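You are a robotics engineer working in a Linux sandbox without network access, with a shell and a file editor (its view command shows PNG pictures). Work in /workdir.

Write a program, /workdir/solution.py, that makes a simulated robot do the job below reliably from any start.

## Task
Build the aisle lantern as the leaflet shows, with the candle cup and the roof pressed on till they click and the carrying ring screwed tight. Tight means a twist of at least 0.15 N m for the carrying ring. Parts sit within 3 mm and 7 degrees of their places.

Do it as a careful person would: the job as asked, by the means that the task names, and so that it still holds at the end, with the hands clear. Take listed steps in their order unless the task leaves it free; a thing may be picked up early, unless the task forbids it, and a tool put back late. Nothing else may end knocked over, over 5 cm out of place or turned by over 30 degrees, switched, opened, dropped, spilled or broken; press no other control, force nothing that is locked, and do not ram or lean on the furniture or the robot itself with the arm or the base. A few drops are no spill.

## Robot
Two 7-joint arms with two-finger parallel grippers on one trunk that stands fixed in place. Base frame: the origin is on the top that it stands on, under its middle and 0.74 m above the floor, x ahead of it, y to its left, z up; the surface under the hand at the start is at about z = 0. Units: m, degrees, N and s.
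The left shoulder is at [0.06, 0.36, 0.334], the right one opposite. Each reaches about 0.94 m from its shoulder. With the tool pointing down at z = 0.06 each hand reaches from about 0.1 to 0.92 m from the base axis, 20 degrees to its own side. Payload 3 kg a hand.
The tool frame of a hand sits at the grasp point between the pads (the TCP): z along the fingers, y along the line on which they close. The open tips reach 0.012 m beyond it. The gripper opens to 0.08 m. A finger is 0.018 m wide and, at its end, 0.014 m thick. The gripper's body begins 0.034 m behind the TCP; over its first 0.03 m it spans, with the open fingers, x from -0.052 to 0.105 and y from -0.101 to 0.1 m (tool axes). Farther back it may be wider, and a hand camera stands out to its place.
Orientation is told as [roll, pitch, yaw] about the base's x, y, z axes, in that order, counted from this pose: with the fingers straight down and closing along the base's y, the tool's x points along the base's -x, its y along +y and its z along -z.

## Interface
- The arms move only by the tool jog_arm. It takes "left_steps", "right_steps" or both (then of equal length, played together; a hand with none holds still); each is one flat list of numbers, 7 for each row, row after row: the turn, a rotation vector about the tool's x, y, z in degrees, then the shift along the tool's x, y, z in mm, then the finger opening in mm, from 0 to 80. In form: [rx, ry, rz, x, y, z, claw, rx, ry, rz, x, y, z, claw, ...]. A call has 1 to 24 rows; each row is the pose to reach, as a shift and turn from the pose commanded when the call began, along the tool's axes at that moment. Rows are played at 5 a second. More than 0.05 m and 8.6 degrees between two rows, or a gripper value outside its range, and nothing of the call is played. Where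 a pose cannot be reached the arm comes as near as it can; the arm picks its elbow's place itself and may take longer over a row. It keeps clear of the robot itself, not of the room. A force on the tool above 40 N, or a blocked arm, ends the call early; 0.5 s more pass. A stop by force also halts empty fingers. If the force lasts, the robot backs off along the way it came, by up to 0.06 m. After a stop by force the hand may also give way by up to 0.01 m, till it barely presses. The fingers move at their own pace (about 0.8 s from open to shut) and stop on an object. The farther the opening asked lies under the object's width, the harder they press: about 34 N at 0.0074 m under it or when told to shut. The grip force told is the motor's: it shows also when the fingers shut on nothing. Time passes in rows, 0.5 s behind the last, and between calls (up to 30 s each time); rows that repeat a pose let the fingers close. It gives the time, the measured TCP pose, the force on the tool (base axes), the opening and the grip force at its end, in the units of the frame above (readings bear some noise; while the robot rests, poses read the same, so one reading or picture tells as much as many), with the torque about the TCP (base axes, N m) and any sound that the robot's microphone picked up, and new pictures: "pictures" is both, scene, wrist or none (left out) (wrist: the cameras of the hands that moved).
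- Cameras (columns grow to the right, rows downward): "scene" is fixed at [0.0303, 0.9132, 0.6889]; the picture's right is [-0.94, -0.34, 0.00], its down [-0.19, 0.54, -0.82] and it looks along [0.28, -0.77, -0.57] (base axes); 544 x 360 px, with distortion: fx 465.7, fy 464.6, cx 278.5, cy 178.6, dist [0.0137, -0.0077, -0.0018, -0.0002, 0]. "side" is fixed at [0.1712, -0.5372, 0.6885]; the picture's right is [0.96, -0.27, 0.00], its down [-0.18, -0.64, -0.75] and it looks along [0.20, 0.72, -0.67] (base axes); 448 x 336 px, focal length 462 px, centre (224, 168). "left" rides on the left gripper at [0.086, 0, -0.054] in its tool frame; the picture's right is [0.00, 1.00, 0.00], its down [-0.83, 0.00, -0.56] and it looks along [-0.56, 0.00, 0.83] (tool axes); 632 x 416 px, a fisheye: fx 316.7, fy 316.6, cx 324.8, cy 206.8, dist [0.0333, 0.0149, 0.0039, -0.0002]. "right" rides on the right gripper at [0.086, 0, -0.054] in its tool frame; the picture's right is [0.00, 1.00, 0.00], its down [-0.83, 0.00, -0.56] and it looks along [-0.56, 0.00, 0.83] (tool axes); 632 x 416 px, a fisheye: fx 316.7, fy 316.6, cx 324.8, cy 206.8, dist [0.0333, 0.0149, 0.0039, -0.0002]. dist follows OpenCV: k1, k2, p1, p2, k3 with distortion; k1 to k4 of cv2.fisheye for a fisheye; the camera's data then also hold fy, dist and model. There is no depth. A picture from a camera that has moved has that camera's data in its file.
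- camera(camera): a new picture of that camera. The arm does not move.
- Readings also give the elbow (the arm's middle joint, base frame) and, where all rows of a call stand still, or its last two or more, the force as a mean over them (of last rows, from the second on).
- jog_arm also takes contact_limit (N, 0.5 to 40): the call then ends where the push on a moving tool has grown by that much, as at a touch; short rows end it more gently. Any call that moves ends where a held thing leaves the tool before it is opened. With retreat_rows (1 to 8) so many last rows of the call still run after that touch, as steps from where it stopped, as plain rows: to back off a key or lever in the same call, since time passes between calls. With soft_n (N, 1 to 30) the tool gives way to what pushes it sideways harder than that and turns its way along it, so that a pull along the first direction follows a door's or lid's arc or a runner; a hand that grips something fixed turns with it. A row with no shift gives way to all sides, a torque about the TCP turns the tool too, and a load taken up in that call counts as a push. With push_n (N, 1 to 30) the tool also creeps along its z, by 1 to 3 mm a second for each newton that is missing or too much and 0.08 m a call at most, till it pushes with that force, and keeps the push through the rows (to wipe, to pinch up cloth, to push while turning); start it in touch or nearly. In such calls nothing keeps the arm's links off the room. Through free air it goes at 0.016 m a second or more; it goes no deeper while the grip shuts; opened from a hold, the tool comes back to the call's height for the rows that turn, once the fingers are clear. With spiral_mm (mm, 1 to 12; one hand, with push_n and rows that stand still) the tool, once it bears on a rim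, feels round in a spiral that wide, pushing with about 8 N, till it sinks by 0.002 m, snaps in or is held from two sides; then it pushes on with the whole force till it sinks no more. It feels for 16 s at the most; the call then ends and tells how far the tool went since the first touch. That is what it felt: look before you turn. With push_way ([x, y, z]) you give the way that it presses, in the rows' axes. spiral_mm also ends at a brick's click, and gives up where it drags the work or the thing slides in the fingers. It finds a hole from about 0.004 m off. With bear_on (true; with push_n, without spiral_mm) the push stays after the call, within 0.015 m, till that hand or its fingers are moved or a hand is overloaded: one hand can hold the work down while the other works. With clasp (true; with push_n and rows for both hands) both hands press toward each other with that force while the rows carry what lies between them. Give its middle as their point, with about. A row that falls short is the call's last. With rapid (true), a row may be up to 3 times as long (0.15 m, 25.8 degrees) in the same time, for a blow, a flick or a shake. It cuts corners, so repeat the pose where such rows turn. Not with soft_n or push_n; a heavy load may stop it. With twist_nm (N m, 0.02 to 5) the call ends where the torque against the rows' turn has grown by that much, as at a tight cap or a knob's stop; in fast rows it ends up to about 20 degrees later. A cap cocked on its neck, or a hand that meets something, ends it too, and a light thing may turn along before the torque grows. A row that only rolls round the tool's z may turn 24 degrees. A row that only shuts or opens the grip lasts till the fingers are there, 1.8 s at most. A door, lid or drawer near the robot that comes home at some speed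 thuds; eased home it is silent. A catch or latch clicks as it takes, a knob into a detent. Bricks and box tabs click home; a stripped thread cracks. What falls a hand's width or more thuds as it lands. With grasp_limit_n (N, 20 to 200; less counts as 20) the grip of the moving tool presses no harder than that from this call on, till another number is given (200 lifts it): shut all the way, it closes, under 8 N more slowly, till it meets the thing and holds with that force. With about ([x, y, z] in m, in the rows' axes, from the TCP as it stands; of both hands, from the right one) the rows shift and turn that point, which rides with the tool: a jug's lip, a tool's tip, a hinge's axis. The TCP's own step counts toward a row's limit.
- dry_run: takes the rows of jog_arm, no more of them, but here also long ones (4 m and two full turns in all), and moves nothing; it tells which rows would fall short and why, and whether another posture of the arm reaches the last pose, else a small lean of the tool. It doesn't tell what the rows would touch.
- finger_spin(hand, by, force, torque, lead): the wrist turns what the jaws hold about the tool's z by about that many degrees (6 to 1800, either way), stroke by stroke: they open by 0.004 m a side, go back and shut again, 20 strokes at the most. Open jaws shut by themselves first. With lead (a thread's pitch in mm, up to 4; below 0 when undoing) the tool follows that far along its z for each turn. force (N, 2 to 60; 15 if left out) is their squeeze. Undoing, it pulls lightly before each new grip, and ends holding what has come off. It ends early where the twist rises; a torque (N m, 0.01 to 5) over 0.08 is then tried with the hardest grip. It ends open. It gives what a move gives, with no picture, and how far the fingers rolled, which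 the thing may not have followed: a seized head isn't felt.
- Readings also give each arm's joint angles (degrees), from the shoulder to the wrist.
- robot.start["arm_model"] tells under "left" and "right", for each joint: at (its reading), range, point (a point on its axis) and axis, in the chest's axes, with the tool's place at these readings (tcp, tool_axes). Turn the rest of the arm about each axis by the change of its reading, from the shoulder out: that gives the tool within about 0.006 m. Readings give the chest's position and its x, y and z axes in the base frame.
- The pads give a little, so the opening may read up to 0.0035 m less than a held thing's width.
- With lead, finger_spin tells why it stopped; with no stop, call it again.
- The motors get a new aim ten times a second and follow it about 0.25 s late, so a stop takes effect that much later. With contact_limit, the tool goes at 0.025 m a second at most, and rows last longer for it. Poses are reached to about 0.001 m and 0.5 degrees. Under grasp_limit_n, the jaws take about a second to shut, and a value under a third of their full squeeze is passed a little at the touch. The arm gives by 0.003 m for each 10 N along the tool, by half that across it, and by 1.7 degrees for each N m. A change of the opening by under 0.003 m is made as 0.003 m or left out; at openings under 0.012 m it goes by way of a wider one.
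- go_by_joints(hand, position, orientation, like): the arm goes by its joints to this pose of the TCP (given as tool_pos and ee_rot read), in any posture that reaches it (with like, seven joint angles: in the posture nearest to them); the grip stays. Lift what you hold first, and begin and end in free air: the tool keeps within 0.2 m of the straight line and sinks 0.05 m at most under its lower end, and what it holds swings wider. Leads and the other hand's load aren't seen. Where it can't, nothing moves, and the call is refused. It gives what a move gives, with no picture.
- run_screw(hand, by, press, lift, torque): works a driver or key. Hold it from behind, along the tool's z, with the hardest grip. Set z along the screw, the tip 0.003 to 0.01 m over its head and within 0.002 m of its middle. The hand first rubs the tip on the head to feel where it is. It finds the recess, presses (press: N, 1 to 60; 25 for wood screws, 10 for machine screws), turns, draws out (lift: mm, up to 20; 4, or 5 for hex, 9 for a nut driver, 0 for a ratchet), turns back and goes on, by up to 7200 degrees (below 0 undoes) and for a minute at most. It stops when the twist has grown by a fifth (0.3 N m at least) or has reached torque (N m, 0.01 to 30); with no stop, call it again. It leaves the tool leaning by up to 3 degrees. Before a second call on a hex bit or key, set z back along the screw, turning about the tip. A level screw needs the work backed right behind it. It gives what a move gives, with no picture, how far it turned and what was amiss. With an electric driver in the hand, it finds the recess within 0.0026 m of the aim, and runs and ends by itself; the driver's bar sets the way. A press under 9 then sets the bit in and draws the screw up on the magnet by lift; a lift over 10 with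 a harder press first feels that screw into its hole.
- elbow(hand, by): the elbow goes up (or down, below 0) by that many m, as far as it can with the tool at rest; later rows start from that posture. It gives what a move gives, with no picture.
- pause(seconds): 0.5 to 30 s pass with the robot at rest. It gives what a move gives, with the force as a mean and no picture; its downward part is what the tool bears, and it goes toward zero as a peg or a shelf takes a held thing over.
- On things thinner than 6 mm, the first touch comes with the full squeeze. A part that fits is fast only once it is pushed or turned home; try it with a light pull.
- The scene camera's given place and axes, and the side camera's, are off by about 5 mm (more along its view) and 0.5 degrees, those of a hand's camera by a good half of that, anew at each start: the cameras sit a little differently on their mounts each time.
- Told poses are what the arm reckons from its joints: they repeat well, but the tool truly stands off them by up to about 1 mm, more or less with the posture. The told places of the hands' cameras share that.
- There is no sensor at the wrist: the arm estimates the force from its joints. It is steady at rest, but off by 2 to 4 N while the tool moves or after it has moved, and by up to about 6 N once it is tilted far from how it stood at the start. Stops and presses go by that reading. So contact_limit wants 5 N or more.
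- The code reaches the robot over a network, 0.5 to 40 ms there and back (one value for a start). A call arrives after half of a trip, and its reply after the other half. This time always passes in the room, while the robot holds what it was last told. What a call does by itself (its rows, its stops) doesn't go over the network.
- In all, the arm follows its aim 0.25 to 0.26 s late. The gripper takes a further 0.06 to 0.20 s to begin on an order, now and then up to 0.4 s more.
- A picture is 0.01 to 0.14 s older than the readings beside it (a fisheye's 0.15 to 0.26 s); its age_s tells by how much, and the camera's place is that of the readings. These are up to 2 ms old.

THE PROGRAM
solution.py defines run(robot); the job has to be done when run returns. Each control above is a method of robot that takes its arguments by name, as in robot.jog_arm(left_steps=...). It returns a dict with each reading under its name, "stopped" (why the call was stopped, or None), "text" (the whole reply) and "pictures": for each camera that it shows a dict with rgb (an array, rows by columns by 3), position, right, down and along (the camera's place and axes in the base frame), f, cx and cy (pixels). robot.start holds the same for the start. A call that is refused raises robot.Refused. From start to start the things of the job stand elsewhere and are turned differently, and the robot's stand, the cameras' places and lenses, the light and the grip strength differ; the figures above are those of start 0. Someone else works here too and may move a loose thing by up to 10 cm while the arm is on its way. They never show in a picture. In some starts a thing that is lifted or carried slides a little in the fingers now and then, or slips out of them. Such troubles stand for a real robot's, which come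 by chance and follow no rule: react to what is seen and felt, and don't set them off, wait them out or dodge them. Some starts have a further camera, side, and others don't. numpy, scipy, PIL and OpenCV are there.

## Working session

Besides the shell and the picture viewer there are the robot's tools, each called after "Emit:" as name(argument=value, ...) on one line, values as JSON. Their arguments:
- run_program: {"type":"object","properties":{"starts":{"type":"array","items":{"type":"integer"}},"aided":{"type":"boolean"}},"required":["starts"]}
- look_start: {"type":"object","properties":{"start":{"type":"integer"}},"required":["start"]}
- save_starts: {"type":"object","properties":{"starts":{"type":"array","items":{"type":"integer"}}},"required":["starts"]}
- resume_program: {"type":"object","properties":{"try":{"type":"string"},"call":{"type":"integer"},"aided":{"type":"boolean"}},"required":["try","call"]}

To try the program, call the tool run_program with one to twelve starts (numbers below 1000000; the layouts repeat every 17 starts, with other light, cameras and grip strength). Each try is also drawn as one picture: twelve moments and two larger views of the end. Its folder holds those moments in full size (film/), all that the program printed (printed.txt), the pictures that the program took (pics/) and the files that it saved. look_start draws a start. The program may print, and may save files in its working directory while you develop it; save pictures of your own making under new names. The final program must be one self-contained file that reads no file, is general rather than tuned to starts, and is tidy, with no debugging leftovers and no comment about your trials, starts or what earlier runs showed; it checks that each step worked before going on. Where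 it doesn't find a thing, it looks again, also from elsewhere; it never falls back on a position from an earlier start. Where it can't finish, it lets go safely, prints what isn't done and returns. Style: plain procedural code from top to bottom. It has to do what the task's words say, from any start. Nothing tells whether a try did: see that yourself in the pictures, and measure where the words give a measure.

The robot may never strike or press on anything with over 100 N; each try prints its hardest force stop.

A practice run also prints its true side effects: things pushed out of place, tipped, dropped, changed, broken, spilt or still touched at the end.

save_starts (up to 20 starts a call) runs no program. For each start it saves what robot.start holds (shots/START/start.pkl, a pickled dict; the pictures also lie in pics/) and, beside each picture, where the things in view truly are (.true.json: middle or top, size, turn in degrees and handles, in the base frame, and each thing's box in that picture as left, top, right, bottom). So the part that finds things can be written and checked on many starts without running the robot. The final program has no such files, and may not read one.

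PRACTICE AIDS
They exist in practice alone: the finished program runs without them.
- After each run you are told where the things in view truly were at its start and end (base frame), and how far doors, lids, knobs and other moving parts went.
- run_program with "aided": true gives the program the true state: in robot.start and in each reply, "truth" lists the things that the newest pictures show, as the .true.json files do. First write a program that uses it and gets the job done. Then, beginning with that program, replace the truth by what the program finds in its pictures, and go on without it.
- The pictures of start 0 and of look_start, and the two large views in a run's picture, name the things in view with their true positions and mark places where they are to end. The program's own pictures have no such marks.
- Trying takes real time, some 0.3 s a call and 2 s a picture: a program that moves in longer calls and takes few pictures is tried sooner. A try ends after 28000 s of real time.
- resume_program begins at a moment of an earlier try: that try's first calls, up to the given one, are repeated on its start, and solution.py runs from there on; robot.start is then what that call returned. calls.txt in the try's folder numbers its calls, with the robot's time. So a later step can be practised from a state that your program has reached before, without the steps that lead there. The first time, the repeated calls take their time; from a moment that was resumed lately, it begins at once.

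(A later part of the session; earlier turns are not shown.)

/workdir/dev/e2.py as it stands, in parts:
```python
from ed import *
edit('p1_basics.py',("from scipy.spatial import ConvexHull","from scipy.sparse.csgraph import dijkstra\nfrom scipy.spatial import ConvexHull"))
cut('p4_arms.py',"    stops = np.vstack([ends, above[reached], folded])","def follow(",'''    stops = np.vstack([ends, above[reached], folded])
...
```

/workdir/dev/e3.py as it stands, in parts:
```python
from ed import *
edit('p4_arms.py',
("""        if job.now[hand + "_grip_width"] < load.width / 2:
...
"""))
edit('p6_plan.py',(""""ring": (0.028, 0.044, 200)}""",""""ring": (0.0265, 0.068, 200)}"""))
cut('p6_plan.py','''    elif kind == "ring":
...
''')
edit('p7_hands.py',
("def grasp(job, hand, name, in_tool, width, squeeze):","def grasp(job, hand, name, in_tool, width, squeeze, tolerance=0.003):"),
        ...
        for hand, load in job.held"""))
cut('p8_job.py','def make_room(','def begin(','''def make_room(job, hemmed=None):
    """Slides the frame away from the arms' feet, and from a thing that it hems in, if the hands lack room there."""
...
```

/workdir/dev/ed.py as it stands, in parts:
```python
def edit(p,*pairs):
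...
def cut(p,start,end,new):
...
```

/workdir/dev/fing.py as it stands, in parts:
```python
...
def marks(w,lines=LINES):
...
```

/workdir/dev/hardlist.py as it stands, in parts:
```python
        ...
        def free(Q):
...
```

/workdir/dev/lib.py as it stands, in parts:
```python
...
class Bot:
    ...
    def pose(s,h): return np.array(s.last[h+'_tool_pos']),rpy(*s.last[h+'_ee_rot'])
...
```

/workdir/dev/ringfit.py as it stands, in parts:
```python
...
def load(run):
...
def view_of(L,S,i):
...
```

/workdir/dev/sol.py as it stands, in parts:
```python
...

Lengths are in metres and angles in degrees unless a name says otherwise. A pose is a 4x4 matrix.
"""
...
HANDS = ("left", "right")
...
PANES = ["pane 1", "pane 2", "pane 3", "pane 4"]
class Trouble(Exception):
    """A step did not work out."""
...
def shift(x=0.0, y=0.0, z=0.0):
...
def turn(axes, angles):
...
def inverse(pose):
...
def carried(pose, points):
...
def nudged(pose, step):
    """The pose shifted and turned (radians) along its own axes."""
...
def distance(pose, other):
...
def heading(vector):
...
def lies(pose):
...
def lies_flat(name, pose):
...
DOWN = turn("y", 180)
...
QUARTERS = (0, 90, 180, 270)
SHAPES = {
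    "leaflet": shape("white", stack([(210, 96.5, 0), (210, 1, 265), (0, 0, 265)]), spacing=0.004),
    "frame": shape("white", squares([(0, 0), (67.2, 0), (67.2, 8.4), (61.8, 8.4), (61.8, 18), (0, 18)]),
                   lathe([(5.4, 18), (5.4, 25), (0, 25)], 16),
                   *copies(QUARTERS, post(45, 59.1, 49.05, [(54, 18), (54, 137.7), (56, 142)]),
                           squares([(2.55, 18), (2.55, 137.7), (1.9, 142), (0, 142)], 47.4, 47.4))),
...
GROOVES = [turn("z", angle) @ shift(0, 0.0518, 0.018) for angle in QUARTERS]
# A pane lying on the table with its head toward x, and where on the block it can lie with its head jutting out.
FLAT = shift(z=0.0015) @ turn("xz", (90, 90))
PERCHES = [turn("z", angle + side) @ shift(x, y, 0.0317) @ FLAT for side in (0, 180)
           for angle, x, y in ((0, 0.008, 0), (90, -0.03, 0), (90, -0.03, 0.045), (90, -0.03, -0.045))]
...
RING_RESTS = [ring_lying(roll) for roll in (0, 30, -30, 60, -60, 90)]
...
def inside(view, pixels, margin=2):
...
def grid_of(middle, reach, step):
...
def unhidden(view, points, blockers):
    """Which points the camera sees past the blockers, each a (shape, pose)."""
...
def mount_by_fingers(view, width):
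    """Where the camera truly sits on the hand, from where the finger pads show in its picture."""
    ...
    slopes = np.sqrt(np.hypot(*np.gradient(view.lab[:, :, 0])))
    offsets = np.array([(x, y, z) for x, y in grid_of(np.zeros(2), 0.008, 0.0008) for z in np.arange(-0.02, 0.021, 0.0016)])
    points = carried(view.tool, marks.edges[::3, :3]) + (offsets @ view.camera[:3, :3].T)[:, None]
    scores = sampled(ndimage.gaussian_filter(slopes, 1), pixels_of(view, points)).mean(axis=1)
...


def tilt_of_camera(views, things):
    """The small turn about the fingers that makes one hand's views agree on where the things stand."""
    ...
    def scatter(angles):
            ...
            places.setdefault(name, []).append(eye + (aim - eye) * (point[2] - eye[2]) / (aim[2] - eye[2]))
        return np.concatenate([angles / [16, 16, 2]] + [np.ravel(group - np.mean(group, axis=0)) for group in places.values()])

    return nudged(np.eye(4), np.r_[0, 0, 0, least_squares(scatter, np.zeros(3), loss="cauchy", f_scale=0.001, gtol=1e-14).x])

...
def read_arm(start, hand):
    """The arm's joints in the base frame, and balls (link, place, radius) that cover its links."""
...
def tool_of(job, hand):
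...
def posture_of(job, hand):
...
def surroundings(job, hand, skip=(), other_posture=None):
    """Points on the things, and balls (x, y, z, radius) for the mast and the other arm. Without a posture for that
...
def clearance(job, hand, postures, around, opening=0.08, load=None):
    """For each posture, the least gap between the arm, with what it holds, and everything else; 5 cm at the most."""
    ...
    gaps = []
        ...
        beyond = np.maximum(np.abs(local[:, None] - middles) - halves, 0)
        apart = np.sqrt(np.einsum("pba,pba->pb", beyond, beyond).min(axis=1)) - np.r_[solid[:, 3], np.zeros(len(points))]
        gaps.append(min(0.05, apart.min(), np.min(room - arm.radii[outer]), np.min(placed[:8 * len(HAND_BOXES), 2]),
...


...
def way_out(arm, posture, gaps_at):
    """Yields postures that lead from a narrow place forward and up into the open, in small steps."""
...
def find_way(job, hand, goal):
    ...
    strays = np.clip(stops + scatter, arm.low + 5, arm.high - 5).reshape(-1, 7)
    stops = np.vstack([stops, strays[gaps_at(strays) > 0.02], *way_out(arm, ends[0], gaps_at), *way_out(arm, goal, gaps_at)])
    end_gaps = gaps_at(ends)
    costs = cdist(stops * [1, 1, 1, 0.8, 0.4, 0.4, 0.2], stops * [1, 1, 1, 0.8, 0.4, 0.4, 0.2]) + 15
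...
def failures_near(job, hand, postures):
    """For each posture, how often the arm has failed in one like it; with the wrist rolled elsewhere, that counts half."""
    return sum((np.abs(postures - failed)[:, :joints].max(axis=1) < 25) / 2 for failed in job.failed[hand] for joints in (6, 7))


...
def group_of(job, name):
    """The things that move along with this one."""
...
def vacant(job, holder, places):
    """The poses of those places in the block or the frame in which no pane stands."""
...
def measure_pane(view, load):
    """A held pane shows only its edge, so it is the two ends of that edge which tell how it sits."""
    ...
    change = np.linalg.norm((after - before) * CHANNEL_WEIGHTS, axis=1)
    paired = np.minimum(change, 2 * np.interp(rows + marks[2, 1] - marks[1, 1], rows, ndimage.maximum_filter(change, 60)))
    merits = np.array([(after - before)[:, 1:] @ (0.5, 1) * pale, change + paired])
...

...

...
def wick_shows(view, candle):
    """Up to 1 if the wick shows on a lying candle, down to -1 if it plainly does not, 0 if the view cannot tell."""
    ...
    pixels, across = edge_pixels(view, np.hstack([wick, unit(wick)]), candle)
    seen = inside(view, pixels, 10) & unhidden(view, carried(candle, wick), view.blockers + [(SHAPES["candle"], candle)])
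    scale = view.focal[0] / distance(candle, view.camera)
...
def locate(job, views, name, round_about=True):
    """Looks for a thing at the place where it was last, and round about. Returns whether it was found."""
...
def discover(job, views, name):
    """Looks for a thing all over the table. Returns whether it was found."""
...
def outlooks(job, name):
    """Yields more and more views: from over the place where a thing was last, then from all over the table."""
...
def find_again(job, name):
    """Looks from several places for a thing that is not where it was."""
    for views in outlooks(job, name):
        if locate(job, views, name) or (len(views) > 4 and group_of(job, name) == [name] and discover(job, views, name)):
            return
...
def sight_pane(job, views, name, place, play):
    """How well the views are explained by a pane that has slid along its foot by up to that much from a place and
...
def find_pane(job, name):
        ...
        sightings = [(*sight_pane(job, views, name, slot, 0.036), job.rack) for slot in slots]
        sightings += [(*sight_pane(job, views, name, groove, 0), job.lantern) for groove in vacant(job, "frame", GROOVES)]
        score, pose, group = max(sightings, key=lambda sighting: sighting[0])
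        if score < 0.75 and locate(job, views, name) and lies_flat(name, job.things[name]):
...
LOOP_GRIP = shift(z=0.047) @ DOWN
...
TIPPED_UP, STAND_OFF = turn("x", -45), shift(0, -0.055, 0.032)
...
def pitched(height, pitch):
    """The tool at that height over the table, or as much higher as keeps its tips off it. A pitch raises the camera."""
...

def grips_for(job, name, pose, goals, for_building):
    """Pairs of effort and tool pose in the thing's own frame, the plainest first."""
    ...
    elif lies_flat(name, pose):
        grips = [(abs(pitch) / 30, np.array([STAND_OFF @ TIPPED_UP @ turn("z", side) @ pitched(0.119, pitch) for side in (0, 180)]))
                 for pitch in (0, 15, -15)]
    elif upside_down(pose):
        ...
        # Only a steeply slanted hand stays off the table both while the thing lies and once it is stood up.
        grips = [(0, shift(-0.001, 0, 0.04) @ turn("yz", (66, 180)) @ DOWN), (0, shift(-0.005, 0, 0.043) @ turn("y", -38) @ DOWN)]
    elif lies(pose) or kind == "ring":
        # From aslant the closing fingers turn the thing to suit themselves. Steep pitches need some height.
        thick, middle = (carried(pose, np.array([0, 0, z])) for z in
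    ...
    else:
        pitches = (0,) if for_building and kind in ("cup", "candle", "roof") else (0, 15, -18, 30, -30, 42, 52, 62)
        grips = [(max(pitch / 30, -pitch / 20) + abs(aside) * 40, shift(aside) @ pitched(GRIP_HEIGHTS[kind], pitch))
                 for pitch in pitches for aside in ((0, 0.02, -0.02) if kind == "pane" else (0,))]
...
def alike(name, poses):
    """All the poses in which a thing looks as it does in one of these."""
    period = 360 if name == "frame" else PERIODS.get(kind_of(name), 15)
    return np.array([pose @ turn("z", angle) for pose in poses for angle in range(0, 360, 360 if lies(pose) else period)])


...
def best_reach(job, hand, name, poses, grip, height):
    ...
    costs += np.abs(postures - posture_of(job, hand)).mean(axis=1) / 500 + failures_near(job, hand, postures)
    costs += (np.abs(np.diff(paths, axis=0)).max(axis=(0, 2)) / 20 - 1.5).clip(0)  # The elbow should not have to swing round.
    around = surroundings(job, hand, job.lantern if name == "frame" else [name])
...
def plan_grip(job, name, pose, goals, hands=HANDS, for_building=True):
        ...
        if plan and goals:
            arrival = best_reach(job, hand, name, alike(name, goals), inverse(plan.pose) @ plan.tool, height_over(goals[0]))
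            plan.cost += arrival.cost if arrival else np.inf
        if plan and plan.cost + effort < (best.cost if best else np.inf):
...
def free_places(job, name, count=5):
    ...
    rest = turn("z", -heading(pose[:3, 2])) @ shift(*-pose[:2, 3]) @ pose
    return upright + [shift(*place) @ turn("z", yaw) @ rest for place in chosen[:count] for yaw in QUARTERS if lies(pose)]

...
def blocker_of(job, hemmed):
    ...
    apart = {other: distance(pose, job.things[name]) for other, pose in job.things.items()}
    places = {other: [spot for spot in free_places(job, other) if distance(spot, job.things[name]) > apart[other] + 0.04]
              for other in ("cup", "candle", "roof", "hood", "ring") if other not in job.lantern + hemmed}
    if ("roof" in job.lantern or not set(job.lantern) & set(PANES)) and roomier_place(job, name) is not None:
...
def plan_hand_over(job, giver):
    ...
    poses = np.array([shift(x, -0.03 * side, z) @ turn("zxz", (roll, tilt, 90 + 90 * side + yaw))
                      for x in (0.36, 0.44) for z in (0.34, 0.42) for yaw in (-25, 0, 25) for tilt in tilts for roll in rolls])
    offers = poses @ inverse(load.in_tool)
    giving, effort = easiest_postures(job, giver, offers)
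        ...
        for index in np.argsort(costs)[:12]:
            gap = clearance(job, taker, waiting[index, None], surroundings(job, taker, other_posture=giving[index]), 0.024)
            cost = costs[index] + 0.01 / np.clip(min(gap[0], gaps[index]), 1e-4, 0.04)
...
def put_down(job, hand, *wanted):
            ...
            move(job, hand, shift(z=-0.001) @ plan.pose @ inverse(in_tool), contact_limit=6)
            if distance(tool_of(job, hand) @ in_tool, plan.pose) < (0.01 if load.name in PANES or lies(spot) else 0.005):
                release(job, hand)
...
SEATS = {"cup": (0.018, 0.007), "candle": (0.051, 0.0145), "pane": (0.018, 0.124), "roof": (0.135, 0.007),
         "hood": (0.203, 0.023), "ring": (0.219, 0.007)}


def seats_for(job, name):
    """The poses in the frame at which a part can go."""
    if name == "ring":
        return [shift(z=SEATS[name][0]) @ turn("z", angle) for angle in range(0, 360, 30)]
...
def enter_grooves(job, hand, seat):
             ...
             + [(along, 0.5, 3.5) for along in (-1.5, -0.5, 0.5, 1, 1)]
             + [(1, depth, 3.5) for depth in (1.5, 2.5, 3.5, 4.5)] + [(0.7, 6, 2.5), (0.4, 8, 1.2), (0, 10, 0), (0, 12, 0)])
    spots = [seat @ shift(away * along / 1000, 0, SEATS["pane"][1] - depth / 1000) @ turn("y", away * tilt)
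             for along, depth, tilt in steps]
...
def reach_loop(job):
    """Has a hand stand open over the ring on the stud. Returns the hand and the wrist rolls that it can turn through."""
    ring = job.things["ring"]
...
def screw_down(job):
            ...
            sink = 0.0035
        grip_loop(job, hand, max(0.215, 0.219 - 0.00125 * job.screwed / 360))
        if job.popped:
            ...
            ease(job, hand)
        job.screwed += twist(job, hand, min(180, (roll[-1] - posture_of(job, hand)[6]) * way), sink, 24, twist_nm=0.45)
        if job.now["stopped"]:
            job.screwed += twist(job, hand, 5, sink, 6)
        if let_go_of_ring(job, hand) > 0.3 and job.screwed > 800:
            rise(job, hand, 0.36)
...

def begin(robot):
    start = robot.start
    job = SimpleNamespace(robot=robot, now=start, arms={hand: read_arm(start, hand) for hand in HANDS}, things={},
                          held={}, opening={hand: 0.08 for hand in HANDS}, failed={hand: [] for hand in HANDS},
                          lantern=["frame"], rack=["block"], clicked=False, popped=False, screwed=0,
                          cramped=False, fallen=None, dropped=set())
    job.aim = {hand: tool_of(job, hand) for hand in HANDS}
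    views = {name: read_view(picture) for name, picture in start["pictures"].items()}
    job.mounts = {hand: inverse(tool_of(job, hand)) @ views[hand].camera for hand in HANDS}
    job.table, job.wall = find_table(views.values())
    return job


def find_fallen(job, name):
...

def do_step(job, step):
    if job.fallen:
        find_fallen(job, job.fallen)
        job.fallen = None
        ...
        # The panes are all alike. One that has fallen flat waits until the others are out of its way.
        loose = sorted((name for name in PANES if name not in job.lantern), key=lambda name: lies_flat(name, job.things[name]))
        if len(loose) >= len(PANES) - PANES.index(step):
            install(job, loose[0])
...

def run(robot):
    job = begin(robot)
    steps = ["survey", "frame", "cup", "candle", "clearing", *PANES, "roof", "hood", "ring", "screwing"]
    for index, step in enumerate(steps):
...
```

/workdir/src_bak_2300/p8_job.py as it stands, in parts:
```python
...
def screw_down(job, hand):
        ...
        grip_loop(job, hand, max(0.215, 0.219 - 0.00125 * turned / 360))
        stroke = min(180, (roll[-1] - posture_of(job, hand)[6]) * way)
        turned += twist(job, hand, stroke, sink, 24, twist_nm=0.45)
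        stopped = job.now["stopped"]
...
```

```bash
cd /workdir/dev; cat > e_tmp.py <<'E'
from ed import *
edit('p1_basics.py',
('''Lengths are in metres and angles''','''The hands' cameras find every thing by fitting its shape to their pictures. For each part a grip and a clear way
are planned; a part that no hand can take straight to its seat is first put down at a handier place. Each step is
checked by sight, touch or sound, and tried again if it did not work.

Lengths are in metres and angles'''))
edit('p3_vision.py',
('''    offsets = np.array([(x, y, z) for x, y in grid_of(np.zeros(2), 0.008, 0.0008) for z in np.arange(-0.02, 0.021, 0.0016)])''',
 '''    offsets = np.array([(x, y, z) for x, y in grid_of(np.zeros(2), 0.008, 0.0008)
                        for z in np.arange(-0.02, 0.021, 0.0016)])'''),
('''        return np.concatenate([angles / [16, 16, 2]] + [np.ravel(group - np.mean(group, axis=0)) for group in places.values()])

    return nudged(np.eye(4), np.r_[0, 0, 0, least_squares(scatter, np.zeros(3), loss="cauchy", f_scale=0.001, gtol=1e-14).x])''',
 '''        misses = [np.ravel(group - np.mean(group, axis=0)) for group in places.values()]
        return np.concatenate([angles / [16, 16, 2]] + misses)

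    tilt = least_squares(scatter, np.zeros(3), loss="cauchy", f_scale=0.001, gtol=1e-14).x
    return nudged(np.eye(4), np.r_[0, 0, 0, tilt])'''))
edit('p4_arms.py',
('''        apart = np.sqrt(np.einsum("pba,pba->pb", beyond, beyond).min(axis=1)) - np.r_[solid[:, 3], np.zeros(len(points))]''',
 '''        radii = np.r_[solid[:, 3], np.zeros(len(points))]
        apart = np.sqrt(np.einsum("pba,pba->pb", beyond, beyond).min(axis=1)) - radii'''),
('''    stops = np.vstack([stops, strays[gaps_at(strays) > 0.02], *way_out(arm, ends[0], gaps_at), *way_out(arm, goal, gaps_at)])''',
 '''    stops = np.vstack([stops, strays[gaps_at(strays) > 0.02],
                       *way_out(arm, ends[0], gaps_at), *way_out(arm, goal, gaps_at)])'''),
('''    """For each posture, how often the arm has failed in one like it; with the wrist rolled elsewhere, that counts half."""
    return sum((np.abs(postures - failed)[:, :joints].max(axis=1) < 25) / 2 for failed in job.failed[hand] for joints in (6, 7))''',
 '''    """For each posture, how often the arm has failed in one like it. With another wrist roll, that counts half."""
    return sum((np.abs(postures - failed)[:, :joints].max(axis=1) < 25) / 2
               for failed in job.failed[hand] for joints in (6, 7))'''))
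edit('p5_world.py',
('''    paired = np.minimum(change, 2 * np.interp(rows + marks[2, 1] - marks[1, 1], rows, ndimage.maximum_filter(change, 60)))''',
 '''    inner_change = np.interp(rows + marks[2, 1] - marks[1, 1], rows, ndimage.maximum_filter(change, 60))
    paired = np.minimum(change, 2 * inner_change)'''),
('''    seen = inside(view, pixels, 10) & unhidden(view, carried(candle, wick), view.blockers + [(SHAPES["candle"], candle)])''',
 '''    blockers = view.blockers + [(SHAPES["candle"], candle)]
    seen = inside(view, pixels, 10) & unhidden(view, carried(candle, wick), blockers)'''),
('''    for views in outlooks(job, name):
        if locate(job, views, name) or (len(views) > 4 and group_of(job, name) == [name] and discover(job, views, name)):''',
 '''    single = group_of(job, name) == [name]
    for views in outlooks(job, name):
        if locate(job, views, name) or (len(views) > 4 and single and discover(job, views, name)):'''),
('''        sightings += [(*sight_pane(job, views, name, groove, 0), job.lantern) for groove in vacant(job, "frame", GROOVES)]''',
 '''        sightings += [(*sight_pane(job, views, name, groove, 0), job.lantern)
                      for groove in vacant(job, "frame", GROOVES)]'''))
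edit('p6_plan.py',
('''        grips = [(abs(pitch) / 30, np.array([STAND_OFF @ TIPPED_UP @ turn("z", side) @ pitched(0.119, pitch) for side in (0, 180)]))
                 for pitch in (0, 15, -15)]''',
 '''        sides = np.array([STAND_OFF @ TIPPED_UP @ turn("z", side) for side in (0, 180)])
        grips = [(abs(pitch) / 30, sides @ pitched(0.119, pitch)) for pitch in (0, 15, -15)]'''),
('''        grips = [(0, shift(-0.001, 0, 0.04) @ turn("yz", (66, 180)) @ DOWN), (0, shift(-0.005, 0, 0.043) @ turn("y", -38) @ DOWN)]''',
 '''        grips = [(0, shift(-0.001, 0, 0.04) @ turn("yz", (66, 180)) @ DOWN),
                 (0, shift(-0.005, 0, 0.043) @ turn("y", -38) @ DOWN)]'''),
('''    return np.array([pose @ turn("z", angle) for pose in poses for angle in range(0, 360, 360 if lies(pose) else period)])''',
 '''    return np.array([pose @ turn("z", angle) for pose in poses
                     for angle in range(0, 360, 360 if lies(pose) else period)])'''),
('''    costs += (np.abs(np.diff(paths, axis=0)).max(axis=(0, 2)) / 20 - 1.5).clip(0)  # The elbow should not have to swing round.''',
 '''    # The elbow should not have to swing round on the way down.
    costs += (np.abs(np.diff(paths, axis=0)).max(axis=(0, 2)) / 20 - 1.5).clip(0)'''),
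('''            arrival = best_reach(job, hand, name, alike(name, goals), inverse(plan.pose) @ plan.tool, height_over(goals[0]))''',
 '''            arrival = best_reach(job, hand, name, alike(name, goals), inverse(plan.pose) @ plan.tool,
                                 height_over(goals[0]))'''),
('''    return upright + [shift(*place) @ turn("z", yaw) @ rest for place in chosen[:count] for yaw in QUARTERS if lies(pose)]''',
 '''    lying = [shift(*place) @ turn("z", yaw) @ rest for place in chosen[:count] for yaw in QUARTERS if lies(pose)]
    return upright + lying'''),
('''    places = {other: [spot for spot in free_places(job, other) if distance(spot, job.things[name]) > apart[other] + 0.04]''',
 '''    places = {other: [spot for spot in free_places(job, other)
                      if distance(spot, job.things[name]) > apart[other] + 0.04]'''),
('''                      for x in (0.36, 0.44) for z in (0.34, 0.42) for yaw in (-25, 0, 25) for tilt in tilts for roll in rolls])''',
 '''                      for x in (0.36, 0.44) for z in (0.34, 0.42) for yaw in (-25, 0, 25)
                      for tilt in tilts for roll in rolls])'''),
('''            gap = clearance(job, taker, waiting[index, None], surroundings(job, taker, other_posture=giving[index]), 0.024)''',
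 '''            around = surroundings(job, taker, other_posture=giving[index])
            gap = clearance(job, taker, waiting[index, None], around, 0.024)'''),
('''def grips_for(job, name, pose, goals, for_building):''',
 '''def grips_on_lying(kind, pose):
    """Pairs of effort and tool poses for a ring, candle or cup that lies on its side. From aslant the closing
    fingers turn the thing to suit themselves. Steep pitches need some height."""
    thick, middle = (carried(pose, np.array([0, 0, z])) for z in
                     {"ring": (0.0065, 0.026), "candle": (0.025, 0.025), "cup": (0.036, 0.024)}[kind])
    least_heights = {0: 0.0155, 15: 0, -18: 0, 30: 0, 42: 0, 52: 0.024, -30: 0.027, 60: 0.0325}
    ways = ((0, thick, (0, -15, 15)), (0.6, thick, (-45, -30, 30, 45)), (1.2, middle, (60, 75, 90, 105, 120)))
    grips = []
    for (pitch, least), (effort, place, yaws) in itertools.product(least_heights.items(), ways):
        if least < thick[2] + 0.011:
            turns = np.array([turn("z", heading(pose[:3, 2]) + side + yaw) for side in (0, 180) for yaw in yaws])
            tools = inverse(pose) @ shift(*place[:2]) @ turns @ pitched(max(place[2], least), pitch)
            grips.append((abs(pitch) / 40 + effort, tools))
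    return grips


def grips_for(job, name, pose, goals, for_building):'''))
cut('p6_plan.py','        # From aslant the closing fingers turn the thing to suit','    else:\n        pitches = (0,) if','        grips = grips_on_lying(kind, pose)\n')
edit('p7_hands.py',
('''            if distance(tool_of(job, hand) @ in_tool, plan.pose) < (0.01 if load.name in PANES or lies(spot) else 0.005):''',
 '''            tolerance = 0.01 if load.name in PANES or lies(spot) else 0.005
            if distance(tool_of(job, hand) @ in_tool, plan.pose) < tolerance:'''))
edit('p8_job.py',
('''"ring": (0.219, 0.007)}
''','''"ring": (0.219, 0.007)}
# The ring's thread: its pitch, the height of the ring's foot when it is screwed down, and the least turn to there.
PITCH, SCREWED_DOWN, LEAST_TURN = 0.00125, 0.215, 800
# The torque in N m that counts as tight: twice what is asked, because the arm only estimates it.
TIGHT = 0.3
'''),
('''             + [(1, depth, 3.5) for depth in (1.5, 2.5, 3.5, 4.5)] + [(0.7, 6, 2.5), (0.4, 8, 1.2), (0, 10, 0), (0, 12, 0)])''',
 '''             + [(1, depth, 3.5) for depth in (1.5, 2.5, 3.5, 4.5)]
             + [(0.7, 6, 2.5), (0.4, 8, 1.2), (0, 10, 0), (0, 12, 0)])'''),
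('''Returns the hand and the wrist rolls that it can turn through."""''','''Returns the hand and the wrist rolls that are free."""'''),
('''max(0.215, 0.219 - 0.00125 * job.screwed / 360)''','''max(SCREWED_DOWN, SEATS["ring"][0] - PITCH * job.screwed / 360)'''),
('''        job.screwed += twist(job, hand, min(180, (roll[-1] - posture_of(job, hand)[6]) * way), sink, 24, twist_nm=0.45)''',
 '''        stroke = min(180, (roll[-1] - posture_of(job, hand)[6]) * way)
        job.screwed += twist(job, hand, stroke, sink, 24, twist_nm=0.45)'''),
('''> 0.3 and job.screwed > 800:''','''> TIGHT and job.screwed > LEAST_TURN:'''),
('''        loose = sorted((name for name in PANES if name not in job.lantern), key=lambda name: lies_flat(name, job.things[name]))''',
 '''        loose = sorted((name for name in PANES if name not in job.lantern),
                       key=lambda name: lies_flat(name, job.things[name]))'''),
('''def begin(robot):
    start = robot.start
    job = SimpleNamespace(robot=robot, now=start, arms={hand: read_arm(start, hand) for hand in HANDS}, things={},
                          held={}, opening={hand: 0.08 for hand in HANDS}, failed={hand: [] for hand in HANDS},
                          lantern=["frame"], rack=["block"], clicked=False, popped=False, screwed=0,
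                          cramped=False, fallen=None, dropped=set())
''','''def begin(robot):
    """Everything that is known about the job."""
    start = robot.start
    job = SimpleNamespace(
        robot=robot, now=start, arms={hand: read_arm(start, hand) for hand in HANDS},
        opening={hand: 0.08 for hand in HANDS},
        things={},  # The pose of each thing.
        held={},  # The load of each hand.
        lantern=["frame"], rack=["block"],  # What is built into the frame, and what stands in the pane block.
        clicked=False, popped=False, screwed=0,  # What a snap fit was last heard to do, and how far the ring is turned.
        failed={hand: [] for hand in HANDS}, cramped=False,  # The postures to avoid, and whether room is short.
        fallen=None, dropped=set())  # The thing to seek anew, and those that may have tipped over.
'''),
('''def do_step(job, step):
''','''def do_step(job, step):
    """Does one step of the job, or raises Trouble."""
'''),
('''def run(robot):
''','''def run(robot):
    """Builds the lantern in the leaflet's order, or lets go and tells what is not done."""
'''))
E
python3 e_tmp.py && python3 build.py && awk 'length>120' sol.py | wc -l; grep -n "0.215" sol.py; export OMP_NUM_THREADS=1; cat > t_tmp.py <<'E'
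import importlib.machinery,pickle,numpy as np,types
import sol as new
old=importlib.machinery.SourceFileLoader('old','/workdir/solution_run045.py.bak').load_module()
rng=np.random.default_rng(1); job=types.SimpleNamespace(lantern=['frame']); worst=0
for _ in range(40):
    base=new.shift(*rng.normal(size=2))@new.turn('z',rng.uniform(0,360))
    for name,rest in (('ring',new.RING_RESTS[1]),('candle',new.shift(z=.018)@new.turn('y',90)),('cup',new.shift(z=.018)@new.turn('y',80)),('candle',new.shift(z=.012)@new.turn('y',35)),('pane 1',new.PERCHES[0]),('cup',np.eye(4))):
        for goals in ([],[np.eye(4)],[base@rest]):
            for fb in (0,1):
                a,b=(m.grips_for(job,name,base@rest,goals,fb) for m in (old,new)); assert len(a)==len(b)
                for (e,g),(f,h) in zip(a,b): assert e==f and g.shape==h.shape; worst=max(worst,np.abs(g-h).max())
print('grips same to',worst)
E
python3 t_tmp.py; ./kin.sh "range(17)" | cut -c1-200
```

```text
2194 lines
0
1515:    plan = best_reach(job, hand, "ring", alike("hood", [job.things["frame"]]), shift(z=0.215) @ LOOP_GRIP, 0.08)
1857:PITCH, SCREWED_DOWN, LEAST_TURN = 0.00125, 0.215, 800
grips same to 0
0  fr:r-0.1/-0 cu:r0.5/-0 ca:r1.9/-0 pa:r0.9/-0 pa:r0.9/-0 pa:r0.9/-0 pa:r1.5/15 ro:l1.2/15 > ro:r0.1/-0 ho:r0.2/-0 ri:l2.4/-18 > ri:r0.1/-0 (28s)
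1  cu:r0.5/-0 ca:r0.6/-0 pa:r0.9/-0 pa:r0.9/-0 pa:l1.0/-0 pa:l0.2/-0 ro:r0.8/-0 ho:l0.5/-0 ri:l1.5/15 > ri:r0.1/-0 (18s)
2  cu:r0.5/-0 ca:r1.5/-0 fr:l0.1/-0 pa:l0.9/-0 pa:l0.9/-0 pa:l0.9/-0 pa:l0.2/-0 ro:r0.3/-0 ho:l1.7/30 ri:r2.3/-18 > ri:r0.1/-0 (23s)
3  cu:r1.6/-18 > cu:l0.6/-0 ca:l0.8/-0 pa:l0.9/-0 pa:l0.9/-0 pa:l0.9/-0 pa:l0.5/-0 ro:l0.6/-0 ho:l0.3/-0 ri:r3.1/42 > ri:r0.1/-0 (20s)
4  fr:l-0.1/-0 cu:r3.2/42 > cu:r0.6/-0 ca:r1.2/-0 pa:r0.9/-0 pa:r0.9/-0 pa:r0.9/-0 pa:r0.2/-0 ro:r0.0/-0 ho:l0.3/-0 ri:l2.6/-18 > ri:l0.1/-0 (35s)
5  cu:l4.2/62 > cu:r0.6/-0 ca:r3.2/-18 > ca:r0.8/-0 pa:r0.9/-0 pa:r0.9/-0 pa:r0.9/-0 pa:r0.2/-0 ro:l0.8/15 > ro:r0.1/-0 ho:r1.1/15 ri:l0.5/-0 (24s)
6  fr:r0.2/-0 cu:r0.7/-0 ca:l2.5/52 > ca:r0.7/-0 pa:r0.9/-0 pa:r1.0/-0 pa:r1.7/15 pa:l3.0/30 ro:l0.6/15 > ro:r0.8/-0 ho:r1.2/15 ri:l2.2/30 > ri:l0.0/-0 (30s)
7  cu:r0.5/-0 ca:l1.2/-0 pa:l0.9/-0 pa:l0.9/-0 pa:r1.0/-0 pa:r0.2/-0 ro:r0.5/-0 ho:r0.3/-0 ri:r0.3/-0 (7s)
8  cu:r1.1/-0 ca:r0.7/-0 pa:r0.9/-0 pa:r0.9/-0 pa:r0.9/-0 pa:r0.3/-0 ro:r0.0/-0 ho:l0.4/-0 ri:r1.1/-18 > ri:r0.1/-0 (10s)
9  cu:r1.8/-18 > cu:r0.5/-0 ca:r1.0/-0 pa:r0.9/-0 pa:r0.9/-0 pa:r1.0/-0 pa:l0.3/-0 ro:l1.7/30 > ro:r0.1/-0 ho:r0.3/-0 ri:r0.3/-0 (15s)
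10  fr:r-0.2/-0 cu:r0.5/-0 ca:r1.2/15 > ca:r0.7/-0 pa:r0.9/-0 pa:r0.9/-0 pa:r1.1/-0 pa:r0.6/-0 ro:l0.2/-0 > ro:r0.7/-0 ho:r0.8/15 ri:l2.4/15 > ri:l0.1/-0 (19s)
11  fr:r-0.2/-0 cu:r0.6/-0 ca:r0.6/-0 pa:r0.9/-0 pa:r0.9/-0 pa:r0.9/-0 pa:r0.2/-0 ro:r0.1/-0 ho:r0.3/-0 ri:l3.1/-30 > ri:l0.1/-0 (23s)
12  cu:r1.6/-18 > cu:r0.5/-0 ca:r1.0/-0 pa:r0.9/-0 pa:r0.9/-0 pa:l1.0/-0 pa:r1.1/15 ro:r0.1/-0 ho:l1.4/-0 ri:r1.0/15 > ri:r0.0/-0 (18s)
13  fr:r-0.1/-0 cu:r0.6/-0 ca:l0.9/15 > ca:r0.7/-0 pa:r0.9/-0 pa:r0.9/-0 pa:r0.9/-0 pa:r0.9/15 ro:l1.9/42 > ro:r0.1/-0 ho:r1.0/15 ri:l0.3/-0 (14s)
14  cu:r1.0/-0 ca:r0.7/-0 pa:r0.9/-0 pa:r0.9/-0 pa:l1.1/-0 pa:l2.0/15 ro:l0.4/-0 ho:r0.4/-0 ri:r2.7/-18 > ri:r0.1/-0 (19s)
15  cu:r0.7/-0 ca:r1.7/-18 > ca:r0.7/-0 pa:r0.9/-0 pa:r0.9/-0 pa:r0.9/-0 pa:r0.5/-0 ro:l1.6/30 > ro:r0.1/-0 ho:r0.6/-0 ri:r0.3/-0 (11s)
16  fr:r-0.2/-0 cu:r1.2/15 > cu:r0.5/-0 ca:r0.7/-0 pa:r1.0/-0 pa:r1.9/-0 pa:l2.3/15 pa:l2.0/15 ro:l0.2/-0 > ro:r0.1/-0 ho:r0.6/-0 ri:l3.1/30 > ri:r0.1/-0 (30s)
```

```bash
cd /workdir/dev; export OMP_NUM_THREADS=1; cat > e_tmp.py <<'E'
from ed import *
t='''# The ring's thread: its pitch, the height of the ring's foot when it is screwed down, and the least turn to there.
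PITCH, SCREWED_DOWN, LEAST_TURN = 0.00125, 0.215, 800
'''
edit('p8_job.py',(t,''))
edit('p2_shapes.py',('''# A pane lying on the table with its head toward x''',t+'''# A pane lying on the table with its head toward x'''))
edit('p6_plan.py',('''    plan = best_reach(job, hand, "ring", alike("hood", [job.things["frame"]]), shift(z=0.215) @ LOOP_GRIP, 0.08)''',
'''    plan = best_reach(job, hand, "ring", alike("hood", [job.things["frame"]]), shift(z=SCREWED_DOWN) @ LOOP_GRIP, 0.08)'''))
E
python3 e_tmp.py && python3 build.py final && awk 'length>120' sol.py | wc -l; cat > t_tmp.py <<'E'
import importlib.machinery,copy
from ringfit import *
old=importlib.machinery.SourceFileLoader('old','/workdir/solution_run045.py.bak').load_module()
L,S,C=load('044_start158'); n=0; w=0
for i,(tag,h,r) in enumerate(L):
    if i not in S: continue
    job,v=view_of(L,S,i)
    if h in job.held and job.held[h].name in PANES:
        a,b=copy.deepcopy(job.held[h]),copy.deepcopy(job.held[h]); old.measure_pane(v,a); sol.measure_pane(v,b); w=max(w,np.abs(a.in_tool-b.in_tool).max()); n+=1
    if 'candle' in job.things and i%5==0:
        p=job.things['candle']@shift(z=.018)@turn('y',90); w=max(w,abs(old.wick_shows(v,p)-sol.wick_shows(v,p)))
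print(n,w)
job,v=view_of(L,S,0); print(np.abs(old.mount_by_fingers(v,.08)[0]-sol.mount_by_fingers(v,.08)[0]).max())
vs=[view_of(L,S,i)[1] for i in range(4)]; th=S[12]['things']; print(np.abs(old.tilt_of_camera(vs,th)-sol.tilt_of_camera(vs,th)).max())
E
python3 t_tmp.py; ./kin.sh "[0,5]" | cut -c1-150; cd ..; cmp solution.py dev/sol.py && head -12 solution.py
```

```text
2194 lines
0
12 0
0.0
0.0
0  fr:r-0.1/-0 cu:r0.5/-0 ca:r1.9/-0 pa:r0.9/-0 pa:r0.9/-0 pa:r0.9/-0 pa:r1.5/15 ro:l1.2/15 > ro:r0.1/-0 ho:r0.2/-0 ri:l2.4/-18 > ri:r0.1/-0 (26s)
5  cu:l4.2/62 > cu:r0.6/-0 ca:r3.2/-18 > ca:r0.8/-0 pa:r0.9/-0 pa:r0.9/-0 pa:r0.9/-0 pa:r0.2/-0 ro:l0.8/15 > ro:r0.1/-0 ho:r1.1/15 ri:l0.5/-0 (25s)
"""Builds the aisle lantern: cup, candle, four panes, roof, hood and carrying ring.

The hands' cameras find every thing by fitting its shape to their pictures. For each part a grip and a clear way
are planned; a part that no hand can take straight to its seat is first put down at a handier place. Each step is
checked by sight, touch or sound, and tried again if it did not work.

Lengths are in metres and angles in degrees unless a name says otherwise. A pose is a 4x4 matrix.
"""
import itertools
import re
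from contextlib import suppress
from functools import partial
```

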